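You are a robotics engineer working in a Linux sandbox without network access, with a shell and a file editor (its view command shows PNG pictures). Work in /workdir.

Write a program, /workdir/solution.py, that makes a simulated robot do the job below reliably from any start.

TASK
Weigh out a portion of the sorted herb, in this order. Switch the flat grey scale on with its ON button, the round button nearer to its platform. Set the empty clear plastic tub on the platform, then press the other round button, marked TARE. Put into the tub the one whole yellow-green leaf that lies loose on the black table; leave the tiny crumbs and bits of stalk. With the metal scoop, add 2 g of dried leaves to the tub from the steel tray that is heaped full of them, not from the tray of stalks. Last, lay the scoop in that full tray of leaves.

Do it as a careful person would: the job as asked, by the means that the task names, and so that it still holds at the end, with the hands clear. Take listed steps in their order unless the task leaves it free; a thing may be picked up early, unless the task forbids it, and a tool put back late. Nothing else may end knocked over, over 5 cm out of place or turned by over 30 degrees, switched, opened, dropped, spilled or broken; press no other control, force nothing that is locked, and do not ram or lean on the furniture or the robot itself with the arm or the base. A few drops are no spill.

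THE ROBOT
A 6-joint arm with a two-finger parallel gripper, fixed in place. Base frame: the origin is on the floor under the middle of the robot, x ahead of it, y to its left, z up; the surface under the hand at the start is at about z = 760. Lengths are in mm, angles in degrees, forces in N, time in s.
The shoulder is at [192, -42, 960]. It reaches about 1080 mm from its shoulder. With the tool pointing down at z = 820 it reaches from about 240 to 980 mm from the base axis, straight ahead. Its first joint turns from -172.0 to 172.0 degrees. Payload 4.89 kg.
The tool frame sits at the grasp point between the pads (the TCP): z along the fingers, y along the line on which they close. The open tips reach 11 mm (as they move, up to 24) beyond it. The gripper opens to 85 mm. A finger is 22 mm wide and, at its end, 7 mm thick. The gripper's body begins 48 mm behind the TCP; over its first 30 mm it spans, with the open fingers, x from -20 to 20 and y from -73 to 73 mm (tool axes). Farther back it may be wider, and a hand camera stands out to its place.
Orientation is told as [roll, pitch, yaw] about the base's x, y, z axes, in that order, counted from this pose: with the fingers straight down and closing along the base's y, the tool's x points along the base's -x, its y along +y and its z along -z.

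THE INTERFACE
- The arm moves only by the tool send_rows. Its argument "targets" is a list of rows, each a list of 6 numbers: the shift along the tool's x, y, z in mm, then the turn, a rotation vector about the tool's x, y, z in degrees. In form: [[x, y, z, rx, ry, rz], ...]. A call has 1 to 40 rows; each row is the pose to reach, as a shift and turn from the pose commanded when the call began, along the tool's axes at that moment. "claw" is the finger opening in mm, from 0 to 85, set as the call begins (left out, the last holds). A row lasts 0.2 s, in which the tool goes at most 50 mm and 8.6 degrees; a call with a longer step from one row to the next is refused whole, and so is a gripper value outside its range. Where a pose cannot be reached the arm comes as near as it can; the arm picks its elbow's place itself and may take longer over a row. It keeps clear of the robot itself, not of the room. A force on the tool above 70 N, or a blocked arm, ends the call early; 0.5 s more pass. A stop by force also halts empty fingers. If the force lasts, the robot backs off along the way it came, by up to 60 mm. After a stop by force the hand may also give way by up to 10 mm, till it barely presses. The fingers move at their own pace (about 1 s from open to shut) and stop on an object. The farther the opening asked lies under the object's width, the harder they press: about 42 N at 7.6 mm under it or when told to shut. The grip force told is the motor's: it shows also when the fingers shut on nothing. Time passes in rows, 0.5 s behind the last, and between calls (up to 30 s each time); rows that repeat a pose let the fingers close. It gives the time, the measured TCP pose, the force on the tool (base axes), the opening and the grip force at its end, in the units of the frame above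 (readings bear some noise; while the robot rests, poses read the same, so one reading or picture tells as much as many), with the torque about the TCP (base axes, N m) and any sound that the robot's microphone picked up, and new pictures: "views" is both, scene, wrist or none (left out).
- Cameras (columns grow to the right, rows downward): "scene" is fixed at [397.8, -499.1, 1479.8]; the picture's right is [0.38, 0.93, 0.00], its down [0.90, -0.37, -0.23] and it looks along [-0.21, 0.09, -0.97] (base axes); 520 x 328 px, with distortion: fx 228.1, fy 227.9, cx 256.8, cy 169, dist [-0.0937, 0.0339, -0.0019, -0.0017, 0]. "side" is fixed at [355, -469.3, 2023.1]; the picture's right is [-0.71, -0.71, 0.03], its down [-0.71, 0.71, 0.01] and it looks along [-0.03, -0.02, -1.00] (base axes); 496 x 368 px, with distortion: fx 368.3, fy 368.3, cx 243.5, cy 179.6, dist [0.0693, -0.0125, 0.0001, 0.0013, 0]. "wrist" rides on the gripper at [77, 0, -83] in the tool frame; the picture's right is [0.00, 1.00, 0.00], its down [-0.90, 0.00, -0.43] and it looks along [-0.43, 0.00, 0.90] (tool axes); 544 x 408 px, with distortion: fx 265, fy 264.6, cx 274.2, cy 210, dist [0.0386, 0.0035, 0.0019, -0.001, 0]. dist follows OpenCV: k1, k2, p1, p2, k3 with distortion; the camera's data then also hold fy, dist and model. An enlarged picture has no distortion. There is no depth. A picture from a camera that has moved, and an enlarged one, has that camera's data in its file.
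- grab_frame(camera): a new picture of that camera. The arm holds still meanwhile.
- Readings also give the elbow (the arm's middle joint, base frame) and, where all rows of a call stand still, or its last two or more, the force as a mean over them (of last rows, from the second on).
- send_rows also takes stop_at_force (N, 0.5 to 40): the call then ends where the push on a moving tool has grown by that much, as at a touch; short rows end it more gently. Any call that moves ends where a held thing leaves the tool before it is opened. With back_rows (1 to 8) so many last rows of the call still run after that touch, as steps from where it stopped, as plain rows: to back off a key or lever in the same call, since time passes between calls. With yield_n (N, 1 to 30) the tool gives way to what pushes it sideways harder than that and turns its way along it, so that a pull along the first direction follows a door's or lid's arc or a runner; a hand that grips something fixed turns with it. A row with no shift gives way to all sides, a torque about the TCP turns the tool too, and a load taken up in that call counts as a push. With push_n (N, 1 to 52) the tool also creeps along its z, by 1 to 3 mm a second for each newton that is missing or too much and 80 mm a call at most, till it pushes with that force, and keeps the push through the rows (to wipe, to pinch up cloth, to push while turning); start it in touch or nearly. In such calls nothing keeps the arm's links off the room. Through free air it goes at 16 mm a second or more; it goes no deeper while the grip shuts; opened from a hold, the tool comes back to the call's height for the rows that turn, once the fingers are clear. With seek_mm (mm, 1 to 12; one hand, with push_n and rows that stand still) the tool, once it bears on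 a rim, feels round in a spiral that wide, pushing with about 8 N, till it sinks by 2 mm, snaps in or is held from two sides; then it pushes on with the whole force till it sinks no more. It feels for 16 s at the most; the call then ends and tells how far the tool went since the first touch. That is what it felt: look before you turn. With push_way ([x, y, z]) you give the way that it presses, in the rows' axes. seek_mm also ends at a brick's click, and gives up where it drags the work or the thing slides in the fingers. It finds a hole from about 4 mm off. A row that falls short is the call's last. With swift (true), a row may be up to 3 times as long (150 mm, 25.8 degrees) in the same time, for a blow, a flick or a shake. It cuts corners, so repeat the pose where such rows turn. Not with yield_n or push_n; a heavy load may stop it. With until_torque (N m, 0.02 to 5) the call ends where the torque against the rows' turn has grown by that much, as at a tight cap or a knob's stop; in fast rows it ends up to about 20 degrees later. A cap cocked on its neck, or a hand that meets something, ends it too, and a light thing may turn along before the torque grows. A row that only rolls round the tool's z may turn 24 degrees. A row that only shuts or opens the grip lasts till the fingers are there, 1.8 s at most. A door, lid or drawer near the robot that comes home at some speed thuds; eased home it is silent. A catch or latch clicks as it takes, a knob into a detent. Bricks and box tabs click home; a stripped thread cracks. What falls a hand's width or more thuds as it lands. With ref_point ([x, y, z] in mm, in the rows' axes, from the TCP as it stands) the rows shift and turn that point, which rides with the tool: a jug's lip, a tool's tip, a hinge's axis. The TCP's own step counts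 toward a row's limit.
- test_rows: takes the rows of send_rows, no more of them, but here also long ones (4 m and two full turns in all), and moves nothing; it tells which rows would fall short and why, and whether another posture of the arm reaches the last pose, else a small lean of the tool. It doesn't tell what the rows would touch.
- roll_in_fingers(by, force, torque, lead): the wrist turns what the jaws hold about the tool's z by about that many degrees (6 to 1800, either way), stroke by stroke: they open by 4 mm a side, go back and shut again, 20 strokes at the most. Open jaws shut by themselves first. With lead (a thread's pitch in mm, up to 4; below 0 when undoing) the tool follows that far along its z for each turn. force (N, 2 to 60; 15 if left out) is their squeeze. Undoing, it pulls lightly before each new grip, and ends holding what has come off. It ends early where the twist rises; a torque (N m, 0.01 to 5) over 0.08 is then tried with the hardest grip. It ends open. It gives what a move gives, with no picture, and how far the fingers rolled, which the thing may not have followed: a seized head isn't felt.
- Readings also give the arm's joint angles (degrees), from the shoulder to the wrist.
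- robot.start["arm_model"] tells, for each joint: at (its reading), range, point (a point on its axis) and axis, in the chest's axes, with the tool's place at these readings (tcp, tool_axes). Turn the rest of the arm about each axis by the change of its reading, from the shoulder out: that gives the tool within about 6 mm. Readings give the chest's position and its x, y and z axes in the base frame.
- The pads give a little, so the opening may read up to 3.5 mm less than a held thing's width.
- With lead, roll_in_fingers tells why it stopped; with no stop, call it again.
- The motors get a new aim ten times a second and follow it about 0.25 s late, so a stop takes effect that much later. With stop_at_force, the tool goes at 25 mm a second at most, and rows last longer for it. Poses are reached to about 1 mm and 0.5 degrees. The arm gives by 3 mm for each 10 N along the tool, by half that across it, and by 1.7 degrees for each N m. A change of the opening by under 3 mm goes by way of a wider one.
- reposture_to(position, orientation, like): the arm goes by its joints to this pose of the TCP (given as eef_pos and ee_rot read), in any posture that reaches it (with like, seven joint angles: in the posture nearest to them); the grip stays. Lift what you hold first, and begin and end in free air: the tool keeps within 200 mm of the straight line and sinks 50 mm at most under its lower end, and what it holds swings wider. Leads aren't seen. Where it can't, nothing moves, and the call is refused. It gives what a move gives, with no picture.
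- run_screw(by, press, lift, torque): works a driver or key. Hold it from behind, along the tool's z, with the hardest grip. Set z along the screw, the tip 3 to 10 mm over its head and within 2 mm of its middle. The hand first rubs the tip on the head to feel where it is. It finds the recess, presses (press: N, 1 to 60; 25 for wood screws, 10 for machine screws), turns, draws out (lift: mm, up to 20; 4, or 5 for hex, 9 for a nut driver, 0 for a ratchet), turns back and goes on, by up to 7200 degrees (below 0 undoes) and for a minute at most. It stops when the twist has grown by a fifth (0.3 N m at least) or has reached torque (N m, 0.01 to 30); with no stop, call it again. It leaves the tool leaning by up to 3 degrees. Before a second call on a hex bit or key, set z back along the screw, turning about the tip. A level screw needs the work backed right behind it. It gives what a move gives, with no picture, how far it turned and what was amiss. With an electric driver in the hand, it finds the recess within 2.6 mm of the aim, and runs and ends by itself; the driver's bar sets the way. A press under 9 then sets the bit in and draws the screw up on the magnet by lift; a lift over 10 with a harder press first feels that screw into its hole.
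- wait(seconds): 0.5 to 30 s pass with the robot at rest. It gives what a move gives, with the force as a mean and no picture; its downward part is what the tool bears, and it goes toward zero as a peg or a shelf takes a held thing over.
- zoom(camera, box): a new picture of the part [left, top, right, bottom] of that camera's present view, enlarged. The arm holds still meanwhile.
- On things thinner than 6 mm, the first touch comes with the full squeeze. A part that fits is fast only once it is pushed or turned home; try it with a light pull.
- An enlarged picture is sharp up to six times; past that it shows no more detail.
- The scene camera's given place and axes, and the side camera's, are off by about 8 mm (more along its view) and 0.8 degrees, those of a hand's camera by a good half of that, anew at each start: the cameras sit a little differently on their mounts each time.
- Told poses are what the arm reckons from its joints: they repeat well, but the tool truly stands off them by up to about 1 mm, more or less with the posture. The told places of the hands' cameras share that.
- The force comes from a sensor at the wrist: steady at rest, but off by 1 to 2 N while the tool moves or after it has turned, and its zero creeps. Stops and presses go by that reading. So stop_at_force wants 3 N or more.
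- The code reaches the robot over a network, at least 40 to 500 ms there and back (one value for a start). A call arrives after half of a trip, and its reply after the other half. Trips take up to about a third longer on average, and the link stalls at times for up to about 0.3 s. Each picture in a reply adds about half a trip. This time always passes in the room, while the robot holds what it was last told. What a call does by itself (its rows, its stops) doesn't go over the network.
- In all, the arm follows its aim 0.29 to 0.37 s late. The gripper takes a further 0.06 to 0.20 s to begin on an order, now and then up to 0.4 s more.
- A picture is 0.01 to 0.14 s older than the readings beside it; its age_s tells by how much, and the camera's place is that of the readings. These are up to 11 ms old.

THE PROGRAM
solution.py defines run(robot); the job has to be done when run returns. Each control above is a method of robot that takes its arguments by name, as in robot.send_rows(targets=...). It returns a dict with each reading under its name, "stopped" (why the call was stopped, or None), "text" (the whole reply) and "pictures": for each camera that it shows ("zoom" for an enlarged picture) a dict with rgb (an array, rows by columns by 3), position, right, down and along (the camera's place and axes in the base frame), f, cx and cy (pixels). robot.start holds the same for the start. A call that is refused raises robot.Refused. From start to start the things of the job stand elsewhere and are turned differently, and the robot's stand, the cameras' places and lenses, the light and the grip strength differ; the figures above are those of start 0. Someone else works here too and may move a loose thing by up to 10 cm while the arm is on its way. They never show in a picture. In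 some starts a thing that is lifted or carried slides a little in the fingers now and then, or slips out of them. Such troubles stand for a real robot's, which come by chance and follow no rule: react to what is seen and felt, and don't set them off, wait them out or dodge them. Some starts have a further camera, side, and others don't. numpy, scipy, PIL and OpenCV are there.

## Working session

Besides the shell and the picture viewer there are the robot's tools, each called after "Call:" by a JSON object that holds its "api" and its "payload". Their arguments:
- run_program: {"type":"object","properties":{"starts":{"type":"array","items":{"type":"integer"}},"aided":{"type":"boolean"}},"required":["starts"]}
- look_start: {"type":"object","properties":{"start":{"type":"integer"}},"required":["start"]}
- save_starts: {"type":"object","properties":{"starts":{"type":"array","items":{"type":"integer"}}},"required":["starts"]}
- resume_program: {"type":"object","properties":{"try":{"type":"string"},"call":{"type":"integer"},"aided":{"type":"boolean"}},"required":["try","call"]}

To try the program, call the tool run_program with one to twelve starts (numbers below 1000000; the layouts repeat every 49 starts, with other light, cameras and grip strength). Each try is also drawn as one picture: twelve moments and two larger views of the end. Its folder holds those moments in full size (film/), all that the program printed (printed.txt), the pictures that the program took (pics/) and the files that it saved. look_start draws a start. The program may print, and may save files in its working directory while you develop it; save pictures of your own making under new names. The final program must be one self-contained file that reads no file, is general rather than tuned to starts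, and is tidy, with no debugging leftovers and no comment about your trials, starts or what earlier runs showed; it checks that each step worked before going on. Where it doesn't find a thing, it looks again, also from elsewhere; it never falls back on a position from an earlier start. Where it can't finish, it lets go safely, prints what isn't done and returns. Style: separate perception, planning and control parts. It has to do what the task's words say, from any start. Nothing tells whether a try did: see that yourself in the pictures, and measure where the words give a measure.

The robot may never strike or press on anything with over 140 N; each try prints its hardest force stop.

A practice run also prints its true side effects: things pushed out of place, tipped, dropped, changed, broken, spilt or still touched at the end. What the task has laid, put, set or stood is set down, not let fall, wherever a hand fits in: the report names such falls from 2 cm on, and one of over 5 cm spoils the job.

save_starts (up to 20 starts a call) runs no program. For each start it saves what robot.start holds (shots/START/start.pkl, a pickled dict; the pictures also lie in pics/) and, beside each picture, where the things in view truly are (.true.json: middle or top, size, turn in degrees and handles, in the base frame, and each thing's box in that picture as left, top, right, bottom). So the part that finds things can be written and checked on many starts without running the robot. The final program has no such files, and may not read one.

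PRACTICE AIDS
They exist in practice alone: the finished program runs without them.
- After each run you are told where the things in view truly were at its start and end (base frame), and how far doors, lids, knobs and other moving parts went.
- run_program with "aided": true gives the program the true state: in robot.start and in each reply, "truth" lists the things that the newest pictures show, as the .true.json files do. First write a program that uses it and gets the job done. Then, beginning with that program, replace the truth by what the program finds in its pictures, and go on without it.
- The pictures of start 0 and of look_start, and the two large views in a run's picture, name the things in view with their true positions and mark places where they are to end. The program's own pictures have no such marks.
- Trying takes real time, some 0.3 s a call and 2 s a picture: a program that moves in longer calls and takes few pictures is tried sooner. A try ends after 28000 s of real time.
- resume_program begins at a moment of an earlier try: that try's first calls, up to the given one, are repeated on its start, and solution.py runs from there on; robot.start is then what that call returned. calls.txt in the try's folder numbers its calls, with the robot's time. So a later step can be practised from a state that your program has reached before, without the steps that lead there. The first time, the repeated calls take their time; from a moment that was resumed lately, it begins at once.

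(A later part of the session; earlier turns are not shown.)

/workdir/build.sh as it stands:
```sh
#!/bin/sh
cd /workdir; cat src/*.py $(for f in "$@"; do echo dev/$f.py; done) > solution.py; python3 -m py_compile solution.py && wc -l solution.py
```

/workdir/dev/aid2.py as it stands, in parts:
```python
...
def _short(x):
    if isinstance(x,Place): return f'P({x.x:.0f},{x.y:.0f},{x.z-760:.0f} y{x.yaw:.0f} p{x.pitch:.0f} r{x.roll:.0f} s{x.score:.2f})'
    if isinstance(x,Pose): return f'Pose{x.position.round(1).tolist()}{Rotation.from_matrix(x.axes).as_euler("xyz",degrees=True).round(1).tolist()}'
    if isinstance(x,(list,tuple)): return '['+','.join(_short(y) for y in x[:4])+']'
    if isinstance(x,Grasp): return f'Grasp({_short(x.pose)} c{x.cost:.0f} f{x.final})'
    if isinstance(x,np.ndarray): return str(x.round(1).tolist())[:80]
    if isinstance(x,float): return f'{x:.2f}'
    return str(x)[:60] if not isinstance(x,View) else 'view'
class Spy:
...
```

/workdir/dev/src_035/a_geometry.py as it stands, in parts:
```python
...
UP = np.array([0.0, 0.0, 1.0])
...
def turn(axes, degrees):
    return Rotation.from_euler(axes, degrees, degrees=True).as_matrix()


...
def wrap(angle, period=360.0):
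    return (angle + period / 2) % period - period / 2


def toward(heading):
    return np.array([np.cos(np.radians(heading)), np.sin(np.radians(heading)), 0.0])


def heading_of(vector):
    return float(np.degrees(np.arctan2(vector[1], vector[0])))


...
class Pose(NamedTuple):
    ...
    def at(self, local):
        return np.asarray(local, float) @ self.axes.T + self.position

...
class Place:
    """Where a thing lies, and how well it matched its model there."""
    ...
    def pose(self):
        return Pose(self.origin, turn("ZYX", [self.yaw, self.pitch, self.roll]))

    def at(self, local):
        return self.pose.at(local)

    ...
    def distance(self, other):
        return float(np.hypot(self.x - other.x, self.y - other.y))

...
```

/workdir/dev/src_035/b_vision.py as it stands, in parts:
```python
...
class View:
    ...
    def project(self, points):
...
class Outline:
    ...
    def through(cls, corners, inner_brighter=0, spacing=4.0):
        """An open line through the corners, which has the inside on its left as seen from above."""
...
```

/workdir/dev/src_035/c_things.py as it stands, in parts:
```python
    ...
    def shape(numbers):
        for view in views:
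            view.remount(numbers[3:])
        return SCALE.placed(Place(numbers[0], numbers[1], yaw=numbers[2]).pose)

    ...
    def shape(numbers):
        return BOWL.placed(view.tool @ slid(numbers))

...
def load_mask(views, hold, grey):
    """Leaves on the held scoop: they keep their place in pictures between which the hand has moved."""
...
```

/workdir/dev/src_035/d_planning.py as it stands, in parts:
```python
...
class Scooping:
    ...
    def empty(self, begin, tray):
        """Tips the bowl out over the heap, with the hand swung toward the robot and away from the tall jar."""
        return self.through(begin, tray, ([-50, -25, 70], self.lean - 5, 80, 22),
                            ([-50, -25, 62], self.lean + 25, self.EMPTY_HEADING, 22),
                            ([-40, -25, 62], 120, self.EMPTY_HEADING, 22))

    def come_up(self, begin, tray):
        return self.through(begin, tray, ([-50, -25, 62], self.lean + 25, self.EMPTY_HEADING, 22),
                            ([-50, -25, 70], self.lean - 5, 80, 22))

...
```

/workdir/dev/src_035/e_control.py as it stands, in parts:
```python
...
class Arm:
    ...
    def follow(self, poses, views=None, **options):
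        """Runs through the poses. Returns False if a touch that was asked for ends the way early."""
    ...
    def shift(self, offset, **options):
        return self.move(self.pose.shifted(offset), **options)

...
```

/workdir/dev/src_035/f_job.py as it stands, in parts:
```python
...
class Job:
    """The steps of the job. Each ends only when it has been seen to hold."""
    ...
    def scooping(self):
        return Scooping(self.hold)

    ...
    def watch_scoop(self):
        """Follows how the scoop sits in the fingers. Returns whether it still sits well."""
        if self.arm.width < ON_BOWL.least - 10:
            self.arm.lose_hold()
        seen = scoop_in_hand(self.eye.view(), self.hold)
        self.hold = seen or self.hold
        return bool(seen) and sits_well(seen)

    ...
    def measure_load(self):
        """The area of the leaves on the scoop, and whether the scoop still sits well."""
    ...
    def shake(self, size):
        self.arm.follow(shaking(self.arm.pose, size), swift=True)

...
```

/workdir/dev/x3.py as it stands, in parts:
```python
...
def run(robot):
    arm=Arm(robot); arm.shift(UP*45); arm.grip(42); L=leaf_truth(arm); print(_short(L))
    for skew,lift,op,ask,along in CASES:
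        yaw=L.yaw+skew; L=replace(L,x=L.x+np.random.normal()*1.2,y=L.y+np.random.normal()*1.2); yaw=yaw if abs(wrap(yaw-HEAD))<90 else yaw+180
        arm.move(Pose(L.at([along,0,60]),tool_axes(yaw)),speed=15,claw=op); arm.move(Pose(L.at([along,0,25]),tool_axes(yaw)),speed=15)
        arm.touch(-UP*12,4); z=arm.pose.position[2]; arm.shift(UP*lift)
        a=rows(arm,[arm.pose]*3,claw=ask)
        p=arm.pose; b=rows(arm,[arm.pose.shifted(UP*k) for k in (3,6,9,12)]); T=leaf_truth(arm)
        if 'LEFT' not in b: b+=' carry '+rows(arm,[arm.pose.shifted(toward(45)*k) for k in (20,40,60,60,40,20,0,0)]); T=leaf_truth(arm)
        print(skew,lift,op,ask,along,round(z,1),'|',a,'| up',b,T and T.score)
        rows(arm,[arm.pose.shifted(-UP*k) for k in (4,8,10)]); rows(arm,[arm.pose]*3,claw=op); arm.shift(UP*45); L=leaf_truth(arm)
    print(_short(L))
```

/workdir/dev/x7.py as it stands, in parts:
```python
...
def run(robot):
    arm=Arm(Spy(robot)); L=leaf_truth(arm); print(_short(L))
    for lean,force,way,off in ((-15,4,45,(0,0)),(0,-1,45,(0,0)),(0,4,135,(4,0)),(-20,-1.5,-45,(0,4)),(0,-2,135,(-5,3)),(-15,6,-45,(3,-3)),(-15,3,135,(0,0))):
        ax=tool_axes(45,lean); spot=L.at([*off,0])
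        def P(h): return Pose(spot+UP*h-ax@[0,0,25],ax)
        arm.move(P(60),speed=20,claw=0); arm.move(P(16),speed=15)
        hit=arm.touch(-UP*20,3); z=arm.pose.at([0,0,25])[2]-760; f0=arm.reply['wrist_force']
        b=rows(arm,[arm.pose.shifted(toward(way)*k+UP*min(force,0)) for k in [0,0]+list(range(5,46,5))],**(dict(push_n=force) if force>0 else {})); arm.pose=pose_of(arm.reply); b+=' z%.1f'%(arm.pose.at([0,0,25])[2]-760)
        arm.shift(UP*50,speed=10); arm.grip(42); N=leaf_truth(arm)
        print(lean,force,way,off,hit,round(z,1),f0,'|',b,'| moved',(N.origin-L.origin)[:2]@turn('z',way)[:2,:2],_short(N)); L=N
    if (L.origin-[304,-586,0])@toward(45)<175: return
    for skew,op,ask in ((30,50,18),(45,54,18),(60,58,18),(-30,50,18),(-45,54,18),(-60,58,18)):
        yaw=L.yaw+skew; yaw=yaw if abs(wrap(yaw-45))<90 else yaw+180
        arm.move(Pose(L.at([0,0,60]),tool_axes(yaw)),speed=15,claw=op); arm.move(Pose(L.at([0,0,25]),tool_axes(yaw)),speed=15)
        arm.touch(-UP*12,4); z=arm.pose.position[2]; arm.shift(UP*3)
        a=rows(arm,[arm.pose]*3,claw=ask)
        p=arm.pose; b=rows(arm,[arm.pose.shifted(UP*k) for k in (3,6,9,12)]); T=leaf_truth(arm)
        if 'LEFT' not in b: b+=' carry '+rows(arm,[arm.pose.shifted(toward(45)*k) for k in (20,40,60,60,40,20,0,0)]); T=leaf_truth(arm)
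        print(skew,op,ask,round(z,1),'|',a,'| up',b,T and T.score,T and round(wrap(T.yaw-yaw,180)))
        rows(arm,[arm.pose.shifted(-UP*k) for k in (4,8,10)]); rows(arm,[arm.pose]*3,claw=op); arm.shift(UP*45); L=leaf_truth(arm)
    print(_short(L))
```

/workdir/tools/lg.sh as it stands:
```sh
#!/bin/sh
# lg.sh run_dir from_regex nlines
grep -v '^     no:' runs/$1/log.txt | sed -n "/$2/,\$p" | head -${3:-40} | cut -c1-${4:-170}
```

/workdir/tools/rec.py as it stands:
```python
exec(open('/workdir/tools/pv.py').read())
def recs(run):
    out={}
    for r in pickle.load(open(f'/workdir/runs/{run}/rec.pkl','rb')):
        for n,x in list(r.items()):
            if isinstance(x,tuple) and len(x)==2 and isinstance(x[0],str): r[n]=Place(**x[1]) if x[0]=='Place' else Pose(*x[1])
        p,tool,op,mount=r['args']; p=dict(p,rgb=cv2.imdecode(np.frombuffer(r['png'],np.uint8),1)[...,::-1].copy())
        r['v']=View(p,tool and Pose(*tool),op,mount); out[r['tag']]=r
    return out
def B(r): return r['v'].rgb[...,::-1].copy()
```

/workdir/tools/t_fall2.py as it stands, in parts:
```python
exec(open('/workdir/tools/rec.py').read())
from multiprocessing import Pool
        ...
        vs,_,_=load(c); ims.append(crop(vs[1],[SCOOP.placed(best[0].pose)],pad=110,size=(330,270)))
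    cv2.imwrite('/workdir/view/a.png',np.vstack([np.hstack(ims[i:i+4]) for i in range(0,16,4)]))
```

```bash
cd /workdir && tools/lg.sh 035_start9 '> add_leaf' 22 200; sed -n 60,80p runs/035_start9/calls.txt | tr '\n' ';'; python3 - <<'E'
s=open('dev/x7.py').read()
i=s.index("    for lean,force,way,off"); j=s.index("    for skew,op,ask in")
s=s[:i]+"    arm.shift(UP*40); HEAD=heading_of(arm.pose.axes[:,0])\n"+s[j:]
s=s.replace("for skew,op,ask in ((30,50,18),(45,54,18),(60,58,18),(-30,50,18),(-45,54,18),(-60,58,18)):","for skew,op,ask,off in ((30,50,17,0),(-30,50,17,0),(45,54,17,0),(-45,54,17,0),(60,58,17,0),(-60,58,17,0),(75,60,17,0),(-40,54,17,7),(40,54,17,7),(20,48,17,0),(-20,48,17,0),(90,60,17,8)):")
s=s.replace("wrap(yaw-45)","wrap(yaw-HEAD)").replace("L.at([0,0,60])","L.at([0,0,60])+toward(yaw)*off").replace("L.at([0,0,25])","L.at([0,0,25])+toward(yaw)*off")
s=s.replace("for k in (20,40,60,60,40,20,0,0)","for k in (10,20,30,30,20,10,0,0)")
s=s.replace("print(skew,op,ask,round(z,1),'|',a,'| up',b,T and T.score,T and round(wrap(T.yaw-yaw,180)))","print(skew,off,'|',a[:12],'| up',b[:12],'LEFT' in b,'h',T and T.score,'skew',T and round(wrap(yaw-T.yaw,180)),T and ((T.origin-L.origin)@turn('z',yaw))[:2].round())")
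s=s.replace("        yaw=L.yaw+skew;","        if L.distance(L0)>45: break\n        yaw=L.yaw+skew;").replace("print(_short(L))\n    arm.shift","L0=L\n    arm.shift")
open('dev/x8.py','w').write(s); print(s)
E
./build.sh aid2 x8
```

```text
108s #66 > add_leaf
108s #66 > seek scoop
120s #76 p32   seek = P(550,-166,28 y313 p0 r10 s0.73)
120s #76 > seek leaf
126s #79 p33   find_leaf = None
128s #81 p34   find_leaf = P(491,-277,0 y11 p-0 r-0 s0.73)
131s #83 p35   find_leaf = P(492,-276,0 y10 p-0 r-0 s0.90)
131s #83 p35   seek = P(492,-276,0 y10 p-0 r-0 s0.90)
131s #83 > close_in leaf
136s #86 p36   find_leaf = P(491,-276,0 y10 p-0 r-0 s0.92)
139s #87 p37   find_leaf = P(491,-276,0 y9 p-0 r-0 s0.97)
142s #88 p38   find_leaf = P(490,-276,0 y10 p-0 r-0 s0.99)
142s #88 p38   close_in = [Grasp(Pose[490.4, -275.9, 786.9][-180.0, 0.0, -170.1] c4 fTrue),P(490,-276,0 y10 p-0 r-0 s0.99)]
   stop: stopped in row 5: the force on the tool changed by as much as was asked; the commanded pos [491.0, -276.8, 782.3] [0.4, -0.1, 0.4]
147s #91 p38   grip = 25.70
   stop: stopped in row 5: the force on the tool changed by as much as was asked; the commanded pos [254.0, -640.8, 809.5] [0.0, 0.6, 0.2]
159s #95 p38   grip = 35.60
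160s #96 > place_tub
160s #96 > seek tub
164s #99 p39   find_tub = P(270,-625,21 y-45 p-0 r-0 s0.75)
164s #99 p39   seek = P(270,-625,21 y-45 p-0 r-0 s0.75)
168s #102 > add_herb
60 97.9 s test_rows;61 99.1 s send_rows;62 100.9 s send_rows;63 103.9 s send_rows;64 105.7 s send_rows;65 107.5 s wait;66 107.7 s zoom;67 108.0 s test_rows;68 108.2 s test_rows;69 108.4 s test_rows;70 111.7 s send_rows;71 112.4 s test_rows;72 114.9 s send_rows;73 115.6 s test_rows;74 117.9 s send_rows;75 118.6 s test_rows;76 120.5 s send_rows;77 121.0 s test_rows;78 121.1 s test_rows;79 125.6 s send_rows;80 125.9 s test_rows;def leaf_truth(arm):
    r=arm.robot.grab_frame(camera='wrist')
    t=[t for t in r['truth'] if t['name']=='stemmed leaf']
    if not t: return None
    t=t[0]; c=t.get('centre',t.get('middle')); log(t); return Place(c[0],c[1],760,t['yaw'],score=c[2]-760)
def rows(arm,poses,**k):
    arm.reply=arm.robot.send_rows(targets=arm._rows(poses).tolist(),**k); arm.pose=poses[-1] if not arm.reply['stopped'] else pose_of(arm.reply); r=arm.reply
    return f"w{r['width']} g{r['gripper_force']} f{r['wrist_force']} {'LEFT' if r['stopped'] else ''}"
def run(robot):
    arm=Arm(Spy(robot)); L=leaf_truth(arm); L0=L
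    arm.shift(UP*40); HEAD=heading_of(arm.pose.axes[:,0])
    for skew,op,ask,off in ((30,50,17,0),(-30,50,17,0),(45,54,17,0),(-45,54,17,0),(60,58,17,0),(-60,58,17,0),(75,60,17,0),(-40,54,17,7),(40,54,17,7),(20,48,17,0),(-20,48,17,0),(90,60,17,8)):
        if L.distance(L0)>45: break
        yaw=L.yaw+skew; yaw=yaw if abs(wrap(yaw-HEAD))<90 else yaw+180
        arm.move(Pose(L.at([0,0,60])+toward(yaw)*off,tool_axes(yaw)),speed=15,claw=op); arm.move(Pose(L.at([0,0,25])+toward(yaw)*off,tool_axes(yaw)),speed=15)
        arm.touch(-UP*12,4); z=arm.pose.position[2]; arm.shift(UP*3)
        a=rows(arm,[arm.pose]*3,claw=ask)
        p=arm.pose; b=rows(arm,[arm.pose.shifted(UP*k) for k in (3,6,9,12)]); T=leaf_truth(arm)
        if 'LEFT' not in b: b+=' carry '+rows(arm,[arm.pose.shifted(toward(45)*k) for k in (10,20,30,30,20,10,0,0)]); T=leaf_truth(arm)
        print(skew,off,'|',a[:12],'| up',b[:12],'LEFT' in b,'h',T and T.score,'skew',T and round(wrap(yaw-T.yaw,180)),T and ((T.origin-L.origin)@turn('z',yaw))[:2].round())
        rows(arm,[arm.pose.shifted(-UP*k) for k in (4,8,10)]); rows(arm,[arm.pose]*3,claw=op); arm.shift(UP*45); L=leaf_truth(arm)
    print(_short(L))

1884 solution.py
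```

Call:
{"api": "resume_program", "payload": {"try": "035_start9", "call": 88, "aided": true}}

```text
start 9: the program ran to its end; ended at 232 s after 65 calls; force stops 0; side effects: none; picture: runs/038_start9/film.png
truly, at the start (base frame, mm): scale power button middle [190.0, -564.0, 777.0], slid to -0.0 (shut 0.0, open 2.0); weighing tub middle [15.0, -675.0, 782.0], turned 72.0 degrees; scale platform top [270.0, -623.0, 781.0], turned -135.0 degrees; scale tare button middle [175.0, -549.0, 777.0], slid to -0.0 (shut 0.0, open 2.0); stemmed leaf middle [494.0, -275.0, 763.0], turned -171.0 degrees; tea scoop middle [562.0, -179.0, 777.0], turned 134.0 degrees; herb tray middle [661.0, -599.0, 782.0], turned -135.0 degrees; herb tray top [661.0, -599.0, 763.0], turned -135.0 degrees; kitchen scale middle [248.0, -601.0, 770.0], turned -135.0 degrees
truly, at the end (base frame, mm): weighing tub middle [270.0, -624.0, 803.0], turned 135.0 degrees; scale platform top [270.0, -623.0, 781.0], turned -135.0 degrees; stemmed leaf middle [533.0, -219.0, 763.0], turned -48.0 degrees; tea scoop middle [562.0, -179.0, 777.0], turned 134.0 degrees; herb tray middle [661.0, -599.0, 782.0], turned -135.0 degrees; herb tray top [661.0, -599.0, 763.0], turned -135.0 degrees; stalk end middle [639.0, -337.0, 761.0], turned -35.0 degrees; leaf crumb middle [586.0, -416.0, 761.0], turned -35.0 degrees; leaf jar middle [798.0, -387.0, 886.0], turned -123.0 degrees
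truly, parts that move: scale power button slides from 0 (shut) to 2 (open) mm: -0 at the start, -0 to 1.3 on the way, -0 at the end; scale tare button slides from 0 (shut) to 2 (open) mm: -0 at the start, -0 to 1.3 on the way, -0 at the end; syrup pump slides from 0 (shut) to 13 (open) mm: -0 at the start, -0 to -0 on the way, -0 at the end
30 0 | w22.9 g16.0  | up w15.5 g0.1 f True h 4.0 skew 16 [-1. -7.]
-30 0 | w24.8 g26.0  | up w24.8 g25.9  False h 15.0 skew -19 [ 2. -1.]
45 0 | w25.1 g26.4  | up w25.1 g25.8  False h 22.0 skew 7 [-7. -0.]
-45 0 | w17.7 g0.4 f | up w17.1 g0.1 f False h 3.0 skew 10 [-43.   4.]
60 0 | w17.1 g0.7 f | up w17.1 g0.0 f False h 3.0 skew -78 [-32. -29.]
P(533,-219,0 y-48 p0 r0 s3.00)
```

```bash
cd /workdir && cat > tools/t_pours.py <<'E'
import sys
exec(open('/workdir/tools/rec.py').read())
R=recs(sys.argv[1]); ims=[]
keys=list(R)
for i,k in enumerate(keys):
    if k.startswith('hover') and i>=2 and keys[i-2].startswith('load'):
        a,b=R[keys[i-2]],R[keys[i-1]]; m=load_mask([a['v'],b['v']],a['hold'],a['grey'])
        im=B(a); cs,_=cv2.findContours(m,cv2.RETR_LIST,cv2.CHAIN_APPROX_NONE)
        im=cv2.resize(im,None,fx=2,fy=2,interpolation=cv2.INTER_CUBIC); cv2.drawContours(im,[c*2 for c in cs],-1,(0,0,255),1)
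        t=im[140:600,344:744].copy(); cv2.putText(t,'%d'%a['load'],(5,25),0,0.8,(0,255,255),2)
        h=cv2.resize(B(R[k]),None,fx=1.5,fy=1.5)[20:480,208:608].copy(); cv2.putText(h,'=%s'%R[k]['shown'],(5,25),0,0.8,(0,255,255),2)
        ims.append(np.vstack([t,h]))
im=np.hstack(ims); cv2.imwrite('/workdir/view/a.png',cv2.resize(im,None,fx=min(1,1900/im.shape[1]),fy=min(1,1900/im.shape[1]),interpolation=cv2.INTER_AREA))
E
python3 tools/t_pours.py 035_start9
```

```text
(no output)
```

View /workdir/view/a.png

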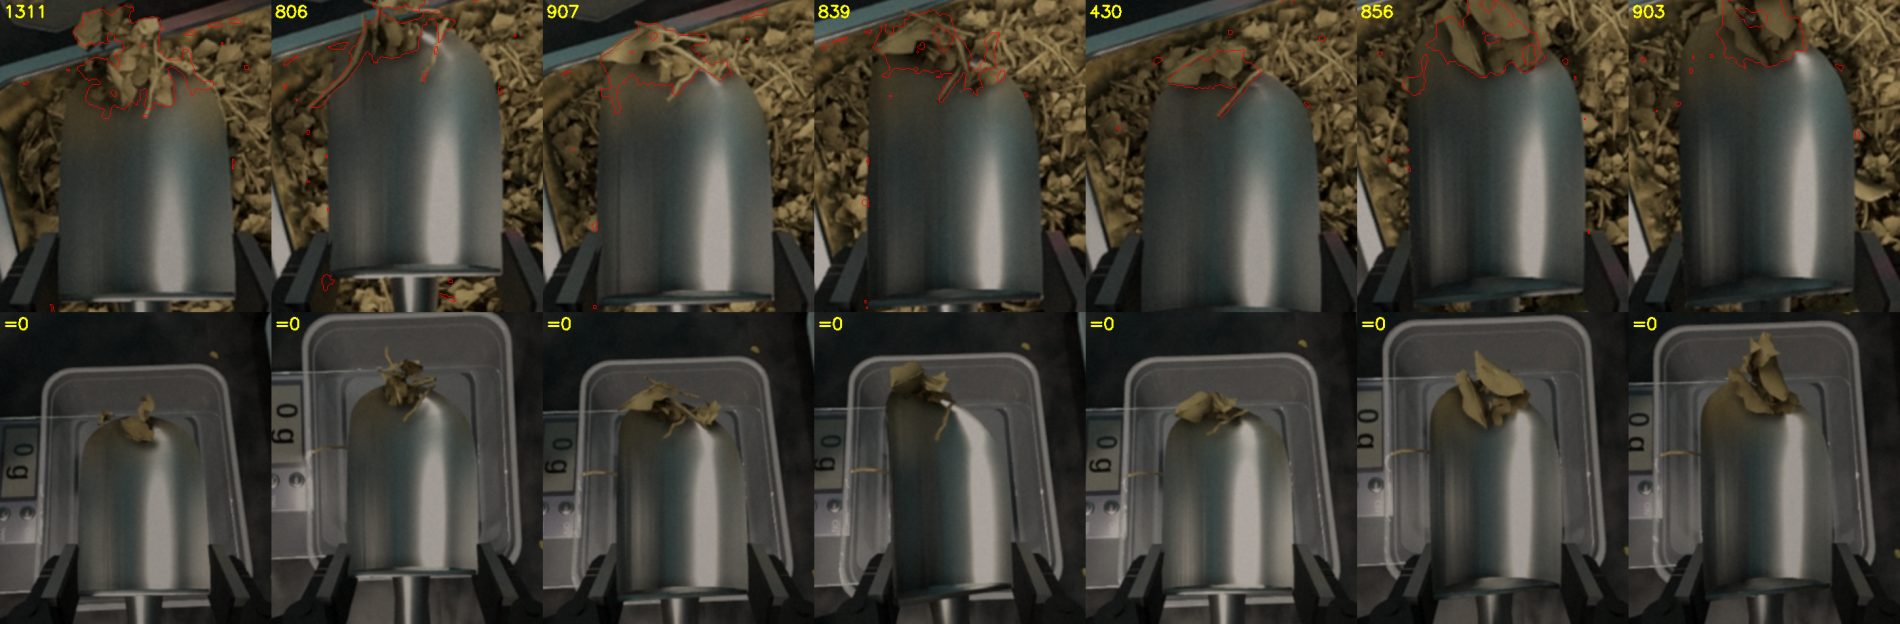

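```bash
cd /workdir && cat > tools/t_pours2.py <<'E'
import sys
exec(open('/workdir/tools/rec.py').read())
ims=[]
for run in sys.argv[1:]:
    R=recs(run); keys=list(R)
    for i,k in enumerate(keys):
        if k.startswith('hover') and i>=2 and keys[i-2].startswith('load'):
            a=R[keys[i-2]]
            def cr(r):
                u=r['v'].project((r['v'].tool@r['hold']).at([70,0,-15])); M=np.array([[1.25,0,80-1.25*u[0]],[0,1.25,75-1.25*u[1]]])
                return cv2.warpAffine(B(r),M,(160,160))
            t=cr(a); cv2.putText(t,'%s %d'%(run[-2:],a['load']),(2,155),0,0.5,(0,255,255),1)
            h=cr(R[k]); cv2.putText(h,'=%s'%R[k]['shown'],(2,155),0,0.5,(0,255,255),1)
            ims.append(np.vstack([t,h]))
while len(ims)%11: ims.append(ims[0]*0)
cv2.imwrite('/workdir/view/a.png',np.vstack([np.hstack(ims[i:i+11]) for i in range(0,len(ims),11)]))
E
python3 tools/t_pours2.py 035_start0 035_start1 035_start35 035_start7 034_start0 034_start1 034_start9 033_start7 033_start35
```

```text
(no output)
```

View /workdir/view/a.png

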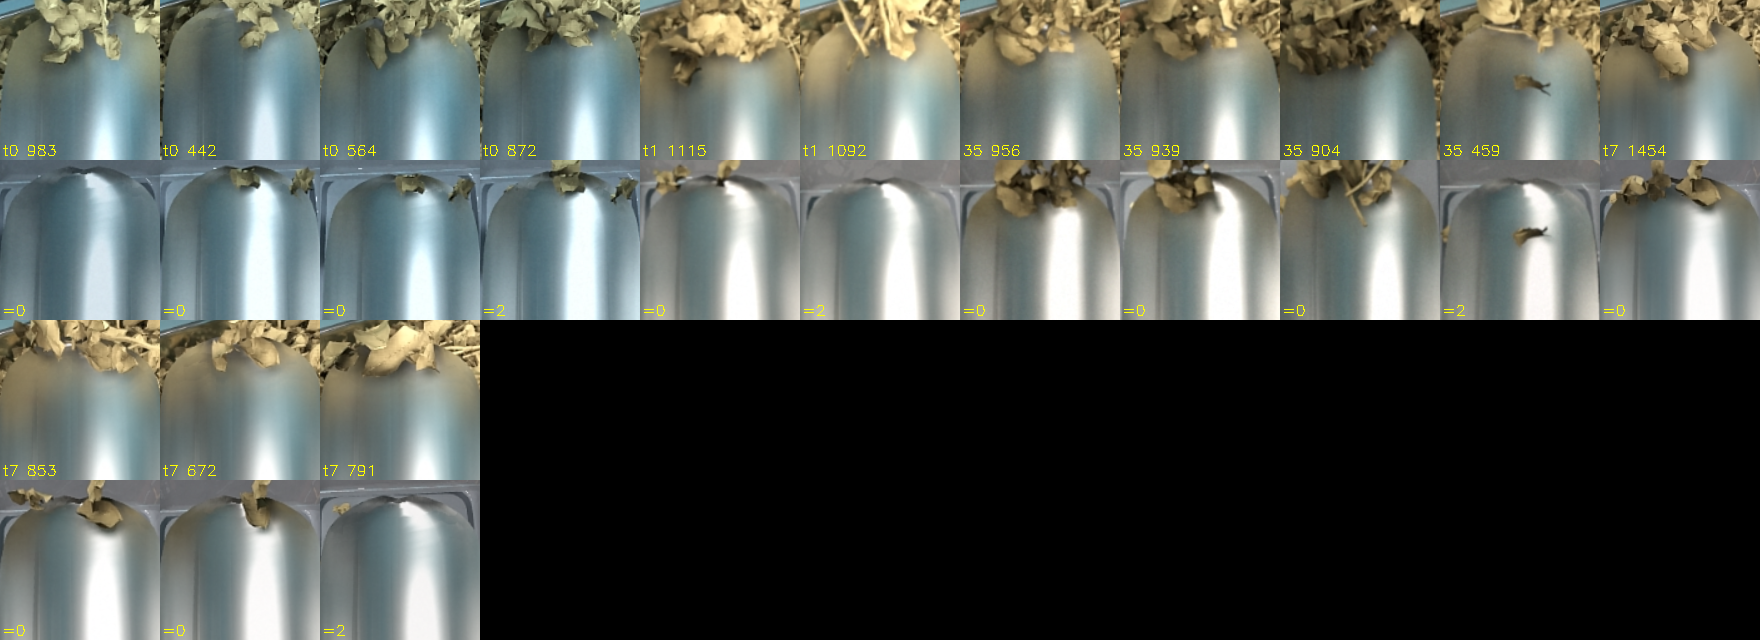

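```bash
cd /workdir && cat dev/x6.py | head -30; tools/lg.sh 035_start7 '> load_scoop' 8 200;  tools/lg.sh 035_start1 '> load_scoop' 8 200; grep -n "send_rows" runs/035_start1/calls.txt | sed -n 60,80p | tr '\n' ';'; ls -la --time-style=full-iso runs/035_start1/pics | awk '{print $7,$9}' | grep png | sed -n '1p;40p;60p;$p'
```

```text
def _wall(s,d=16):
    side=1 if s.roll>0 else -1
    frame=turn('ZYX',[s.yaw,0,s.roll-side*14]); rim=s.at([16,side*30,0])
    return Pose(rim+frame[:,2]*(25.5-d),frame@tool_axes(0,40)),Jaws(30,0,0.01,14)
def _matched(s):
    frame=turn('ZYX',[s.yaw,0,s.roll]); return above_table(Pose(s.at([10,0,-3]),frame@tool_axes(0,40)),ON_BOWL,1.5),ON_BOWL
GRIPS=dict(wall=_wall,match=_matched,h25=lambda s:(handle_grip(s,25,0,0,0),ON_HANDLE))
def watch(job):
    seen=scoop_in_hand(job.eye.view(),job.hold); job.hold=seen or job.hold
    if not seen: return '?'
    e=Rotation.from_matrix(seen.axes).as_euler('xyz',degrees=True); c=seen.at([20,0,-10])
    return '%.0f/%.0f/%.0f'%(wrap(e[0]-180),-e[1],c[2])
def run(robot):
    job=Job(Spy(robot)); arm=job.arm; b=job.bench
    job.survey(); job.watch_scoop=lambda:True
    for kind in KINDS:
        out=[]
        try:
            b.seek_scoop(b.scoop)
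            if not lies_flat(b.scoop) or b.scoop.distance(free_spot(b.scale))>60 or abs(wrap(b.scoop.yaw-b.scale.yaw-90))>25: job.take_scoop(); job.let_go()
            def plan(s):
                P=GRIPS[kind](s); return [Grasp(P[0],P[1],UP,[P[0].shifted(UP*25)])]
            grasp,s=job.close_in('scoop',b.follow_scoop,b.seek_scoop(b.scoop),plan,b.seek_scoop)
            job.hold=arm.pose.inverse@s.pose; job.take_hold(grasp.jaws,'scoop'); out.append(f"w{arm.width} g{arm.reply['gripper_force']}")
            arm.shift(UP*25,speed=12,views='wrist'); out.append(watch(job)); keep(f'{kind}{len(REC)}',job.eye.view(),hold=job.hold)
            for i in range(4):
                arm.follow(job.scooping.over_tray(arm.pose,b.tray))
                arm.follow(job.scooping.dig(arm.pose,b.tray,DIG_SPOTS[i],*dig_for(2000 if i%2 else 900))); job.shake(15)
                arm.follow(job.scooping.over_tray(arm.pose,b.tray),views='wrist'); out.append('d'+watch(job)); keep(f'{kind}{len(REC)}',job.eye.view(),hold=job.hold)
                arm.follow(job.scooping.empty(arm.pose,b.tray)); job.shake(10); arm.follow(job.scooping.come_up(arm.pose,b.tray))
201s #122 > load_scoop
205s #123 p48   scoop_in_hand = Pose[-8.5, 0.5, -6.2][-178.0, -41.9, 0.6]
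205s #123 p48   has_moved = False
218s #127 p50   scoop_in_hand = Pose[-8.5, 0.7, -5.6][179.7, -41.7, 0.3]
218s #127 p50   load_area = 1454.28
218s #127 p50   load_scoop = 1454.28
218s #127 > pour
223s #128 p51   scoop_in_hand = Pose[-8.9, 0.4, -5.6][179.9, -41.9, -0.3]
174s #101 > load_scoop
178s #102 p46   scoop_in_hand = Pose[-9.5, 0.1, -5.8][-178.9, -42.1, -0.8]
178s #102 p46   has_moved = False
191s #106 p48   scoop_in_hand = Pose[-9.8, -0.1, -5.5][176.4, -40.7, -1.4]
191s #106 p48   load_area = 1115.58
191s #106 p48   load_scoop = 1115.58
191s #106 > pour
196s #107 p49   scoop_in_hand = Pose[-10.5, 0.4, -6.5][179.4, -41.4, -1.9]
97:97 163.2 s send_rows;98:98 166.1 s send_rows;99:99 168.4 s send_rows;100:100 169.8 s send_rows;101:101 173.7 s send_rows;102:102 177.8 s send_rows;103:103 186.8 s send_rows;104:104 188.9 s send_rows;105:105 189.9 s send_rows;106:106 191.2 s send_rows;107:107 195.9 s send_rows;109:109 200.7 s send_rows;110:110 202.9 s send_rows;111:111 205.7 s send_rows;112:112 208.0 s send_rows;114:114 212.6 s send_rows;115:115 221.1 s send_rows;116:116 223.3 s send_rows;117:117 224.2 s send_rows;118:118 225.5 s send_rows;119:119 230.2 s send_rows;00:00:00.000000000 000_scene.png
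00:00:00.000000000 095_wrist.png
00:00:00.000000000 155_zoom.png
00:00:00.000000000 190_zoom.png
```

```bash
cd /workdir && cat > tools/mkstate.py <<'E'
import sys
exec(open('/workdir/tools/rec.py').read())
R=recs(sys.argv[1]); a=[r for k,r in R.items() if k.startswith('load')][0]; h=[r for k,r in R.items() if k.startswith('hover')][0]
f=lambda x:'np.array(%s)'%np.asarray(x).round(4).tolist()
P=lambda p:'Place(%s)'%','.join('%.3f'%v for v in vars(p).values())
print(f"def state(job):\n    b=job.bench; job.eye.mount={f(a['args'][3])}; b.grey={f(a['grey'])}; b.trays=[{P(a['tray'])}]; b.scale={P(h['scale'])}; b.tub={P(h['tub'])}\n    job.hold=Pose({f(a['hold'].position)},Rotation.from_matrix({f(a['hold'].axes)}).as_matrix()); job.arm.holding=True")
E
python3 tools/mkstate.py 035_start7 > dev/s7.py; cat > dev/x9.py <<'E'
def slicing(sc,begin,tray,spot,pitch,height,stroke,end_pitch,speed=6):
    H=sc.DIG_HEADING; w=toward(H); run=(46-height)/np.tan(np.radians(pitch))
    def leg(a,z,p,v): return np.r_[spot,z]+w*a,p,H,v
    return sc.through(begin,tray,leg(-run-stroke,80,pitch*0.7,30),leg(-run-stroke,46,pitch,20),leg(-stroke,height,pitch,speed),leg(0,height,end_pitch,speed+1),leg(8,55,0,6),([-50,35,100],-15,H,20))
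def run(robot):
    job=Job(Spy(robot)); arm=job.arm; b=job.bench; state(job); job.watch_scoop()
    spots=([-55,50],[0,50],[-95,50],[40,50],[-25,55]); n=0
    for V in VARIANTS:
        out=[]
        for i in range(3):
            n+=1
            arm.follow(slicing(job.scooping,arm.pose,b.tray,spots[n%5],*V)); job.shake(15)
            load,well=job.measure_load()
            arm.follow(job.scooping.empty(arm.pose,b.tray)); job.shake(10); arm.follow(job.scooping.come_up(arm.pose,b.tray))
            left,well=job.measure_load(); out.append('%.0f>%.0f(%.0f)'%(load,left,job.scooping.lean))
        print(V,*out)
E
echo "VARIANTS=((30,14,10,25),(25,22,45,15),(45,16,5,40),(30,12,40,20))" > dev/c2.py; ./build.sh aid2 r3 s7 x9 c2
```

```text
1908 solution.py
```

Call:
{"api": "resume_program", "payload": {"try": "035_start7", "call": 123, "aided": true}}

```text
start 7: the program ran to its end; ended at 580 s after 116 calls; force stops 0; side effects: scoop is still touched; picture: runs/039_start7/film.png
truly, at the start (base frame, mm): scale power button middle [584.0, -265.0, 777.0], slid to -0.0 (shut 0.0, open 2.0); weighing tub middle [524.0, -568.0, 782.0], turned -118.0 degrees; scale platform top [681.0, -250.0, 781.0], turned -90.0 degrees; scale tare button middle [562.0, -265.0, 777.0], slid to -0.0 (shut 0.0, open 2.0); stemmed leaf middle [573.0, -134.0, 763.0], turned -165.0 degrees; tea scoop middle [617.0, 23.0, 777.0], turned 150.0 degrees; herb tray middle [941.0, 44.0, 782.0], turned -90.0 degrees; herb tray top [941.0, 44.0, 763.0], turned -90.0 degrees; kitchen scale middle [650.0, -250.0, 770.0], turned -90.0 degrees
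truly, at the end (base frame, mm): weighing tub middle [683.0, -252.0, 803.0], turned 179.0 degrees; scale platform top [681.0, -250.0, 781.0], turned -90.0 degrees; stemmed leaf middle [683.0, -274.0, 787.0], turned -164.0 degrees; tea scoop middle [880.0, -7.0, 865.0], turned -111.0 degrees; herb tray middle [941.0, 44.0, 782.0], turned -90.0 degrees; herb tray top [941.0, 44.0, 763.0], turned -90.0 degrees; stalk end middle [739.0, 42.0, 761.0], turned -55.0 degrees; leaf crumb middle [758.0, 120.0, 761.0], turned 10.0 degrees; stalk tray middle [966.0, -185.0, 782.0], turned -90.0 degrees; stalk end middle [740.0, 214.0, 761.0], turned 10.0 degrees; leaf jar middle [888.0, 291.0, 886.0], turned -78.0 degrees; screw lid middle [1069.0, 226.0, 772.0], turned -60.0 degrees; kitchen scale middle [650.0, -250.0, 770.0], turned -90.0 degrees; brown tea jar middle [1038.0, 388.0, 886.0], turned -82.0 degrees; ikat cloth middle [1153.0, -290.0, 1099.0], its own corners [[1158.0, 308.0, 770.0], [1153.0, -916.0, 768.0], [1156.0, -930.0, 1422.0], [1156.0, 423.0, 1422.0]], 3% lying open
truly, parts that move: scale power button slides from 0 (shut) to 2 (open) mm: -0 at the start, -0 to 1.2 on the way, -0 at the end; scale tare button slides from 0 (shut) to 2 (open) mm: -0 at the start, -0 to 1.2 on the way, -0 at the end; syrup pump slides from 0 (shut) to 13 (open) mm: -0 at the start, -0 to -0 on the way, -0 at the end
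(30, 14, 10, 25) 1207>64(42) 1178>233(42) 696>134(42)
(25, 22, 45, 15) 1580>477(38) 1379>1156(38) 1490>333(42)
(45, 16, 5, 40) 1123>165(41) 1478>228(41) 1215>427(42)
(30, 12, 40, 20) 1589>625(42) 1738>651(41) 1358>622(37)
```

```bash
cd /workdir && cat > tools/t_loads.py <<'E'
import sys
exec(open('/workdir/tools/rec.py').read())
R=recs(sys.argv[1]); ims=[]
for k,r in R.items():
    if k.startswith('load') and k.endswith('_0'):
        u=r['v'].project((r['v'].tool@r['hold']).at([65,0,-15])); M=np.array([[1.0,0,75-u[0]],[0,1.0,85-u[1]]])
        t=cv2.warpAffine(B(r),M,(150,170)); cv2.putText(t,'%d'%r['load'],(2,165),0,0.5,(0,0,255),1); ims.append(t)
cv2.imwrite('/workdir/view/a.png',np.vstack([np.hstack(ims[0::2]),np.hstack(ims[1::2])]))
E
python3 tools/t_loads.py 039_start7; echo "VARIANTS=((30,20,0,30),(30,26,0,30),(35,13,0,35),(40,20,0,40),(24,14,0,24))" > dev/c2.py; ./build.sh aid2 r3 s7 x9 c2
```

```text
1908 solution.py
```

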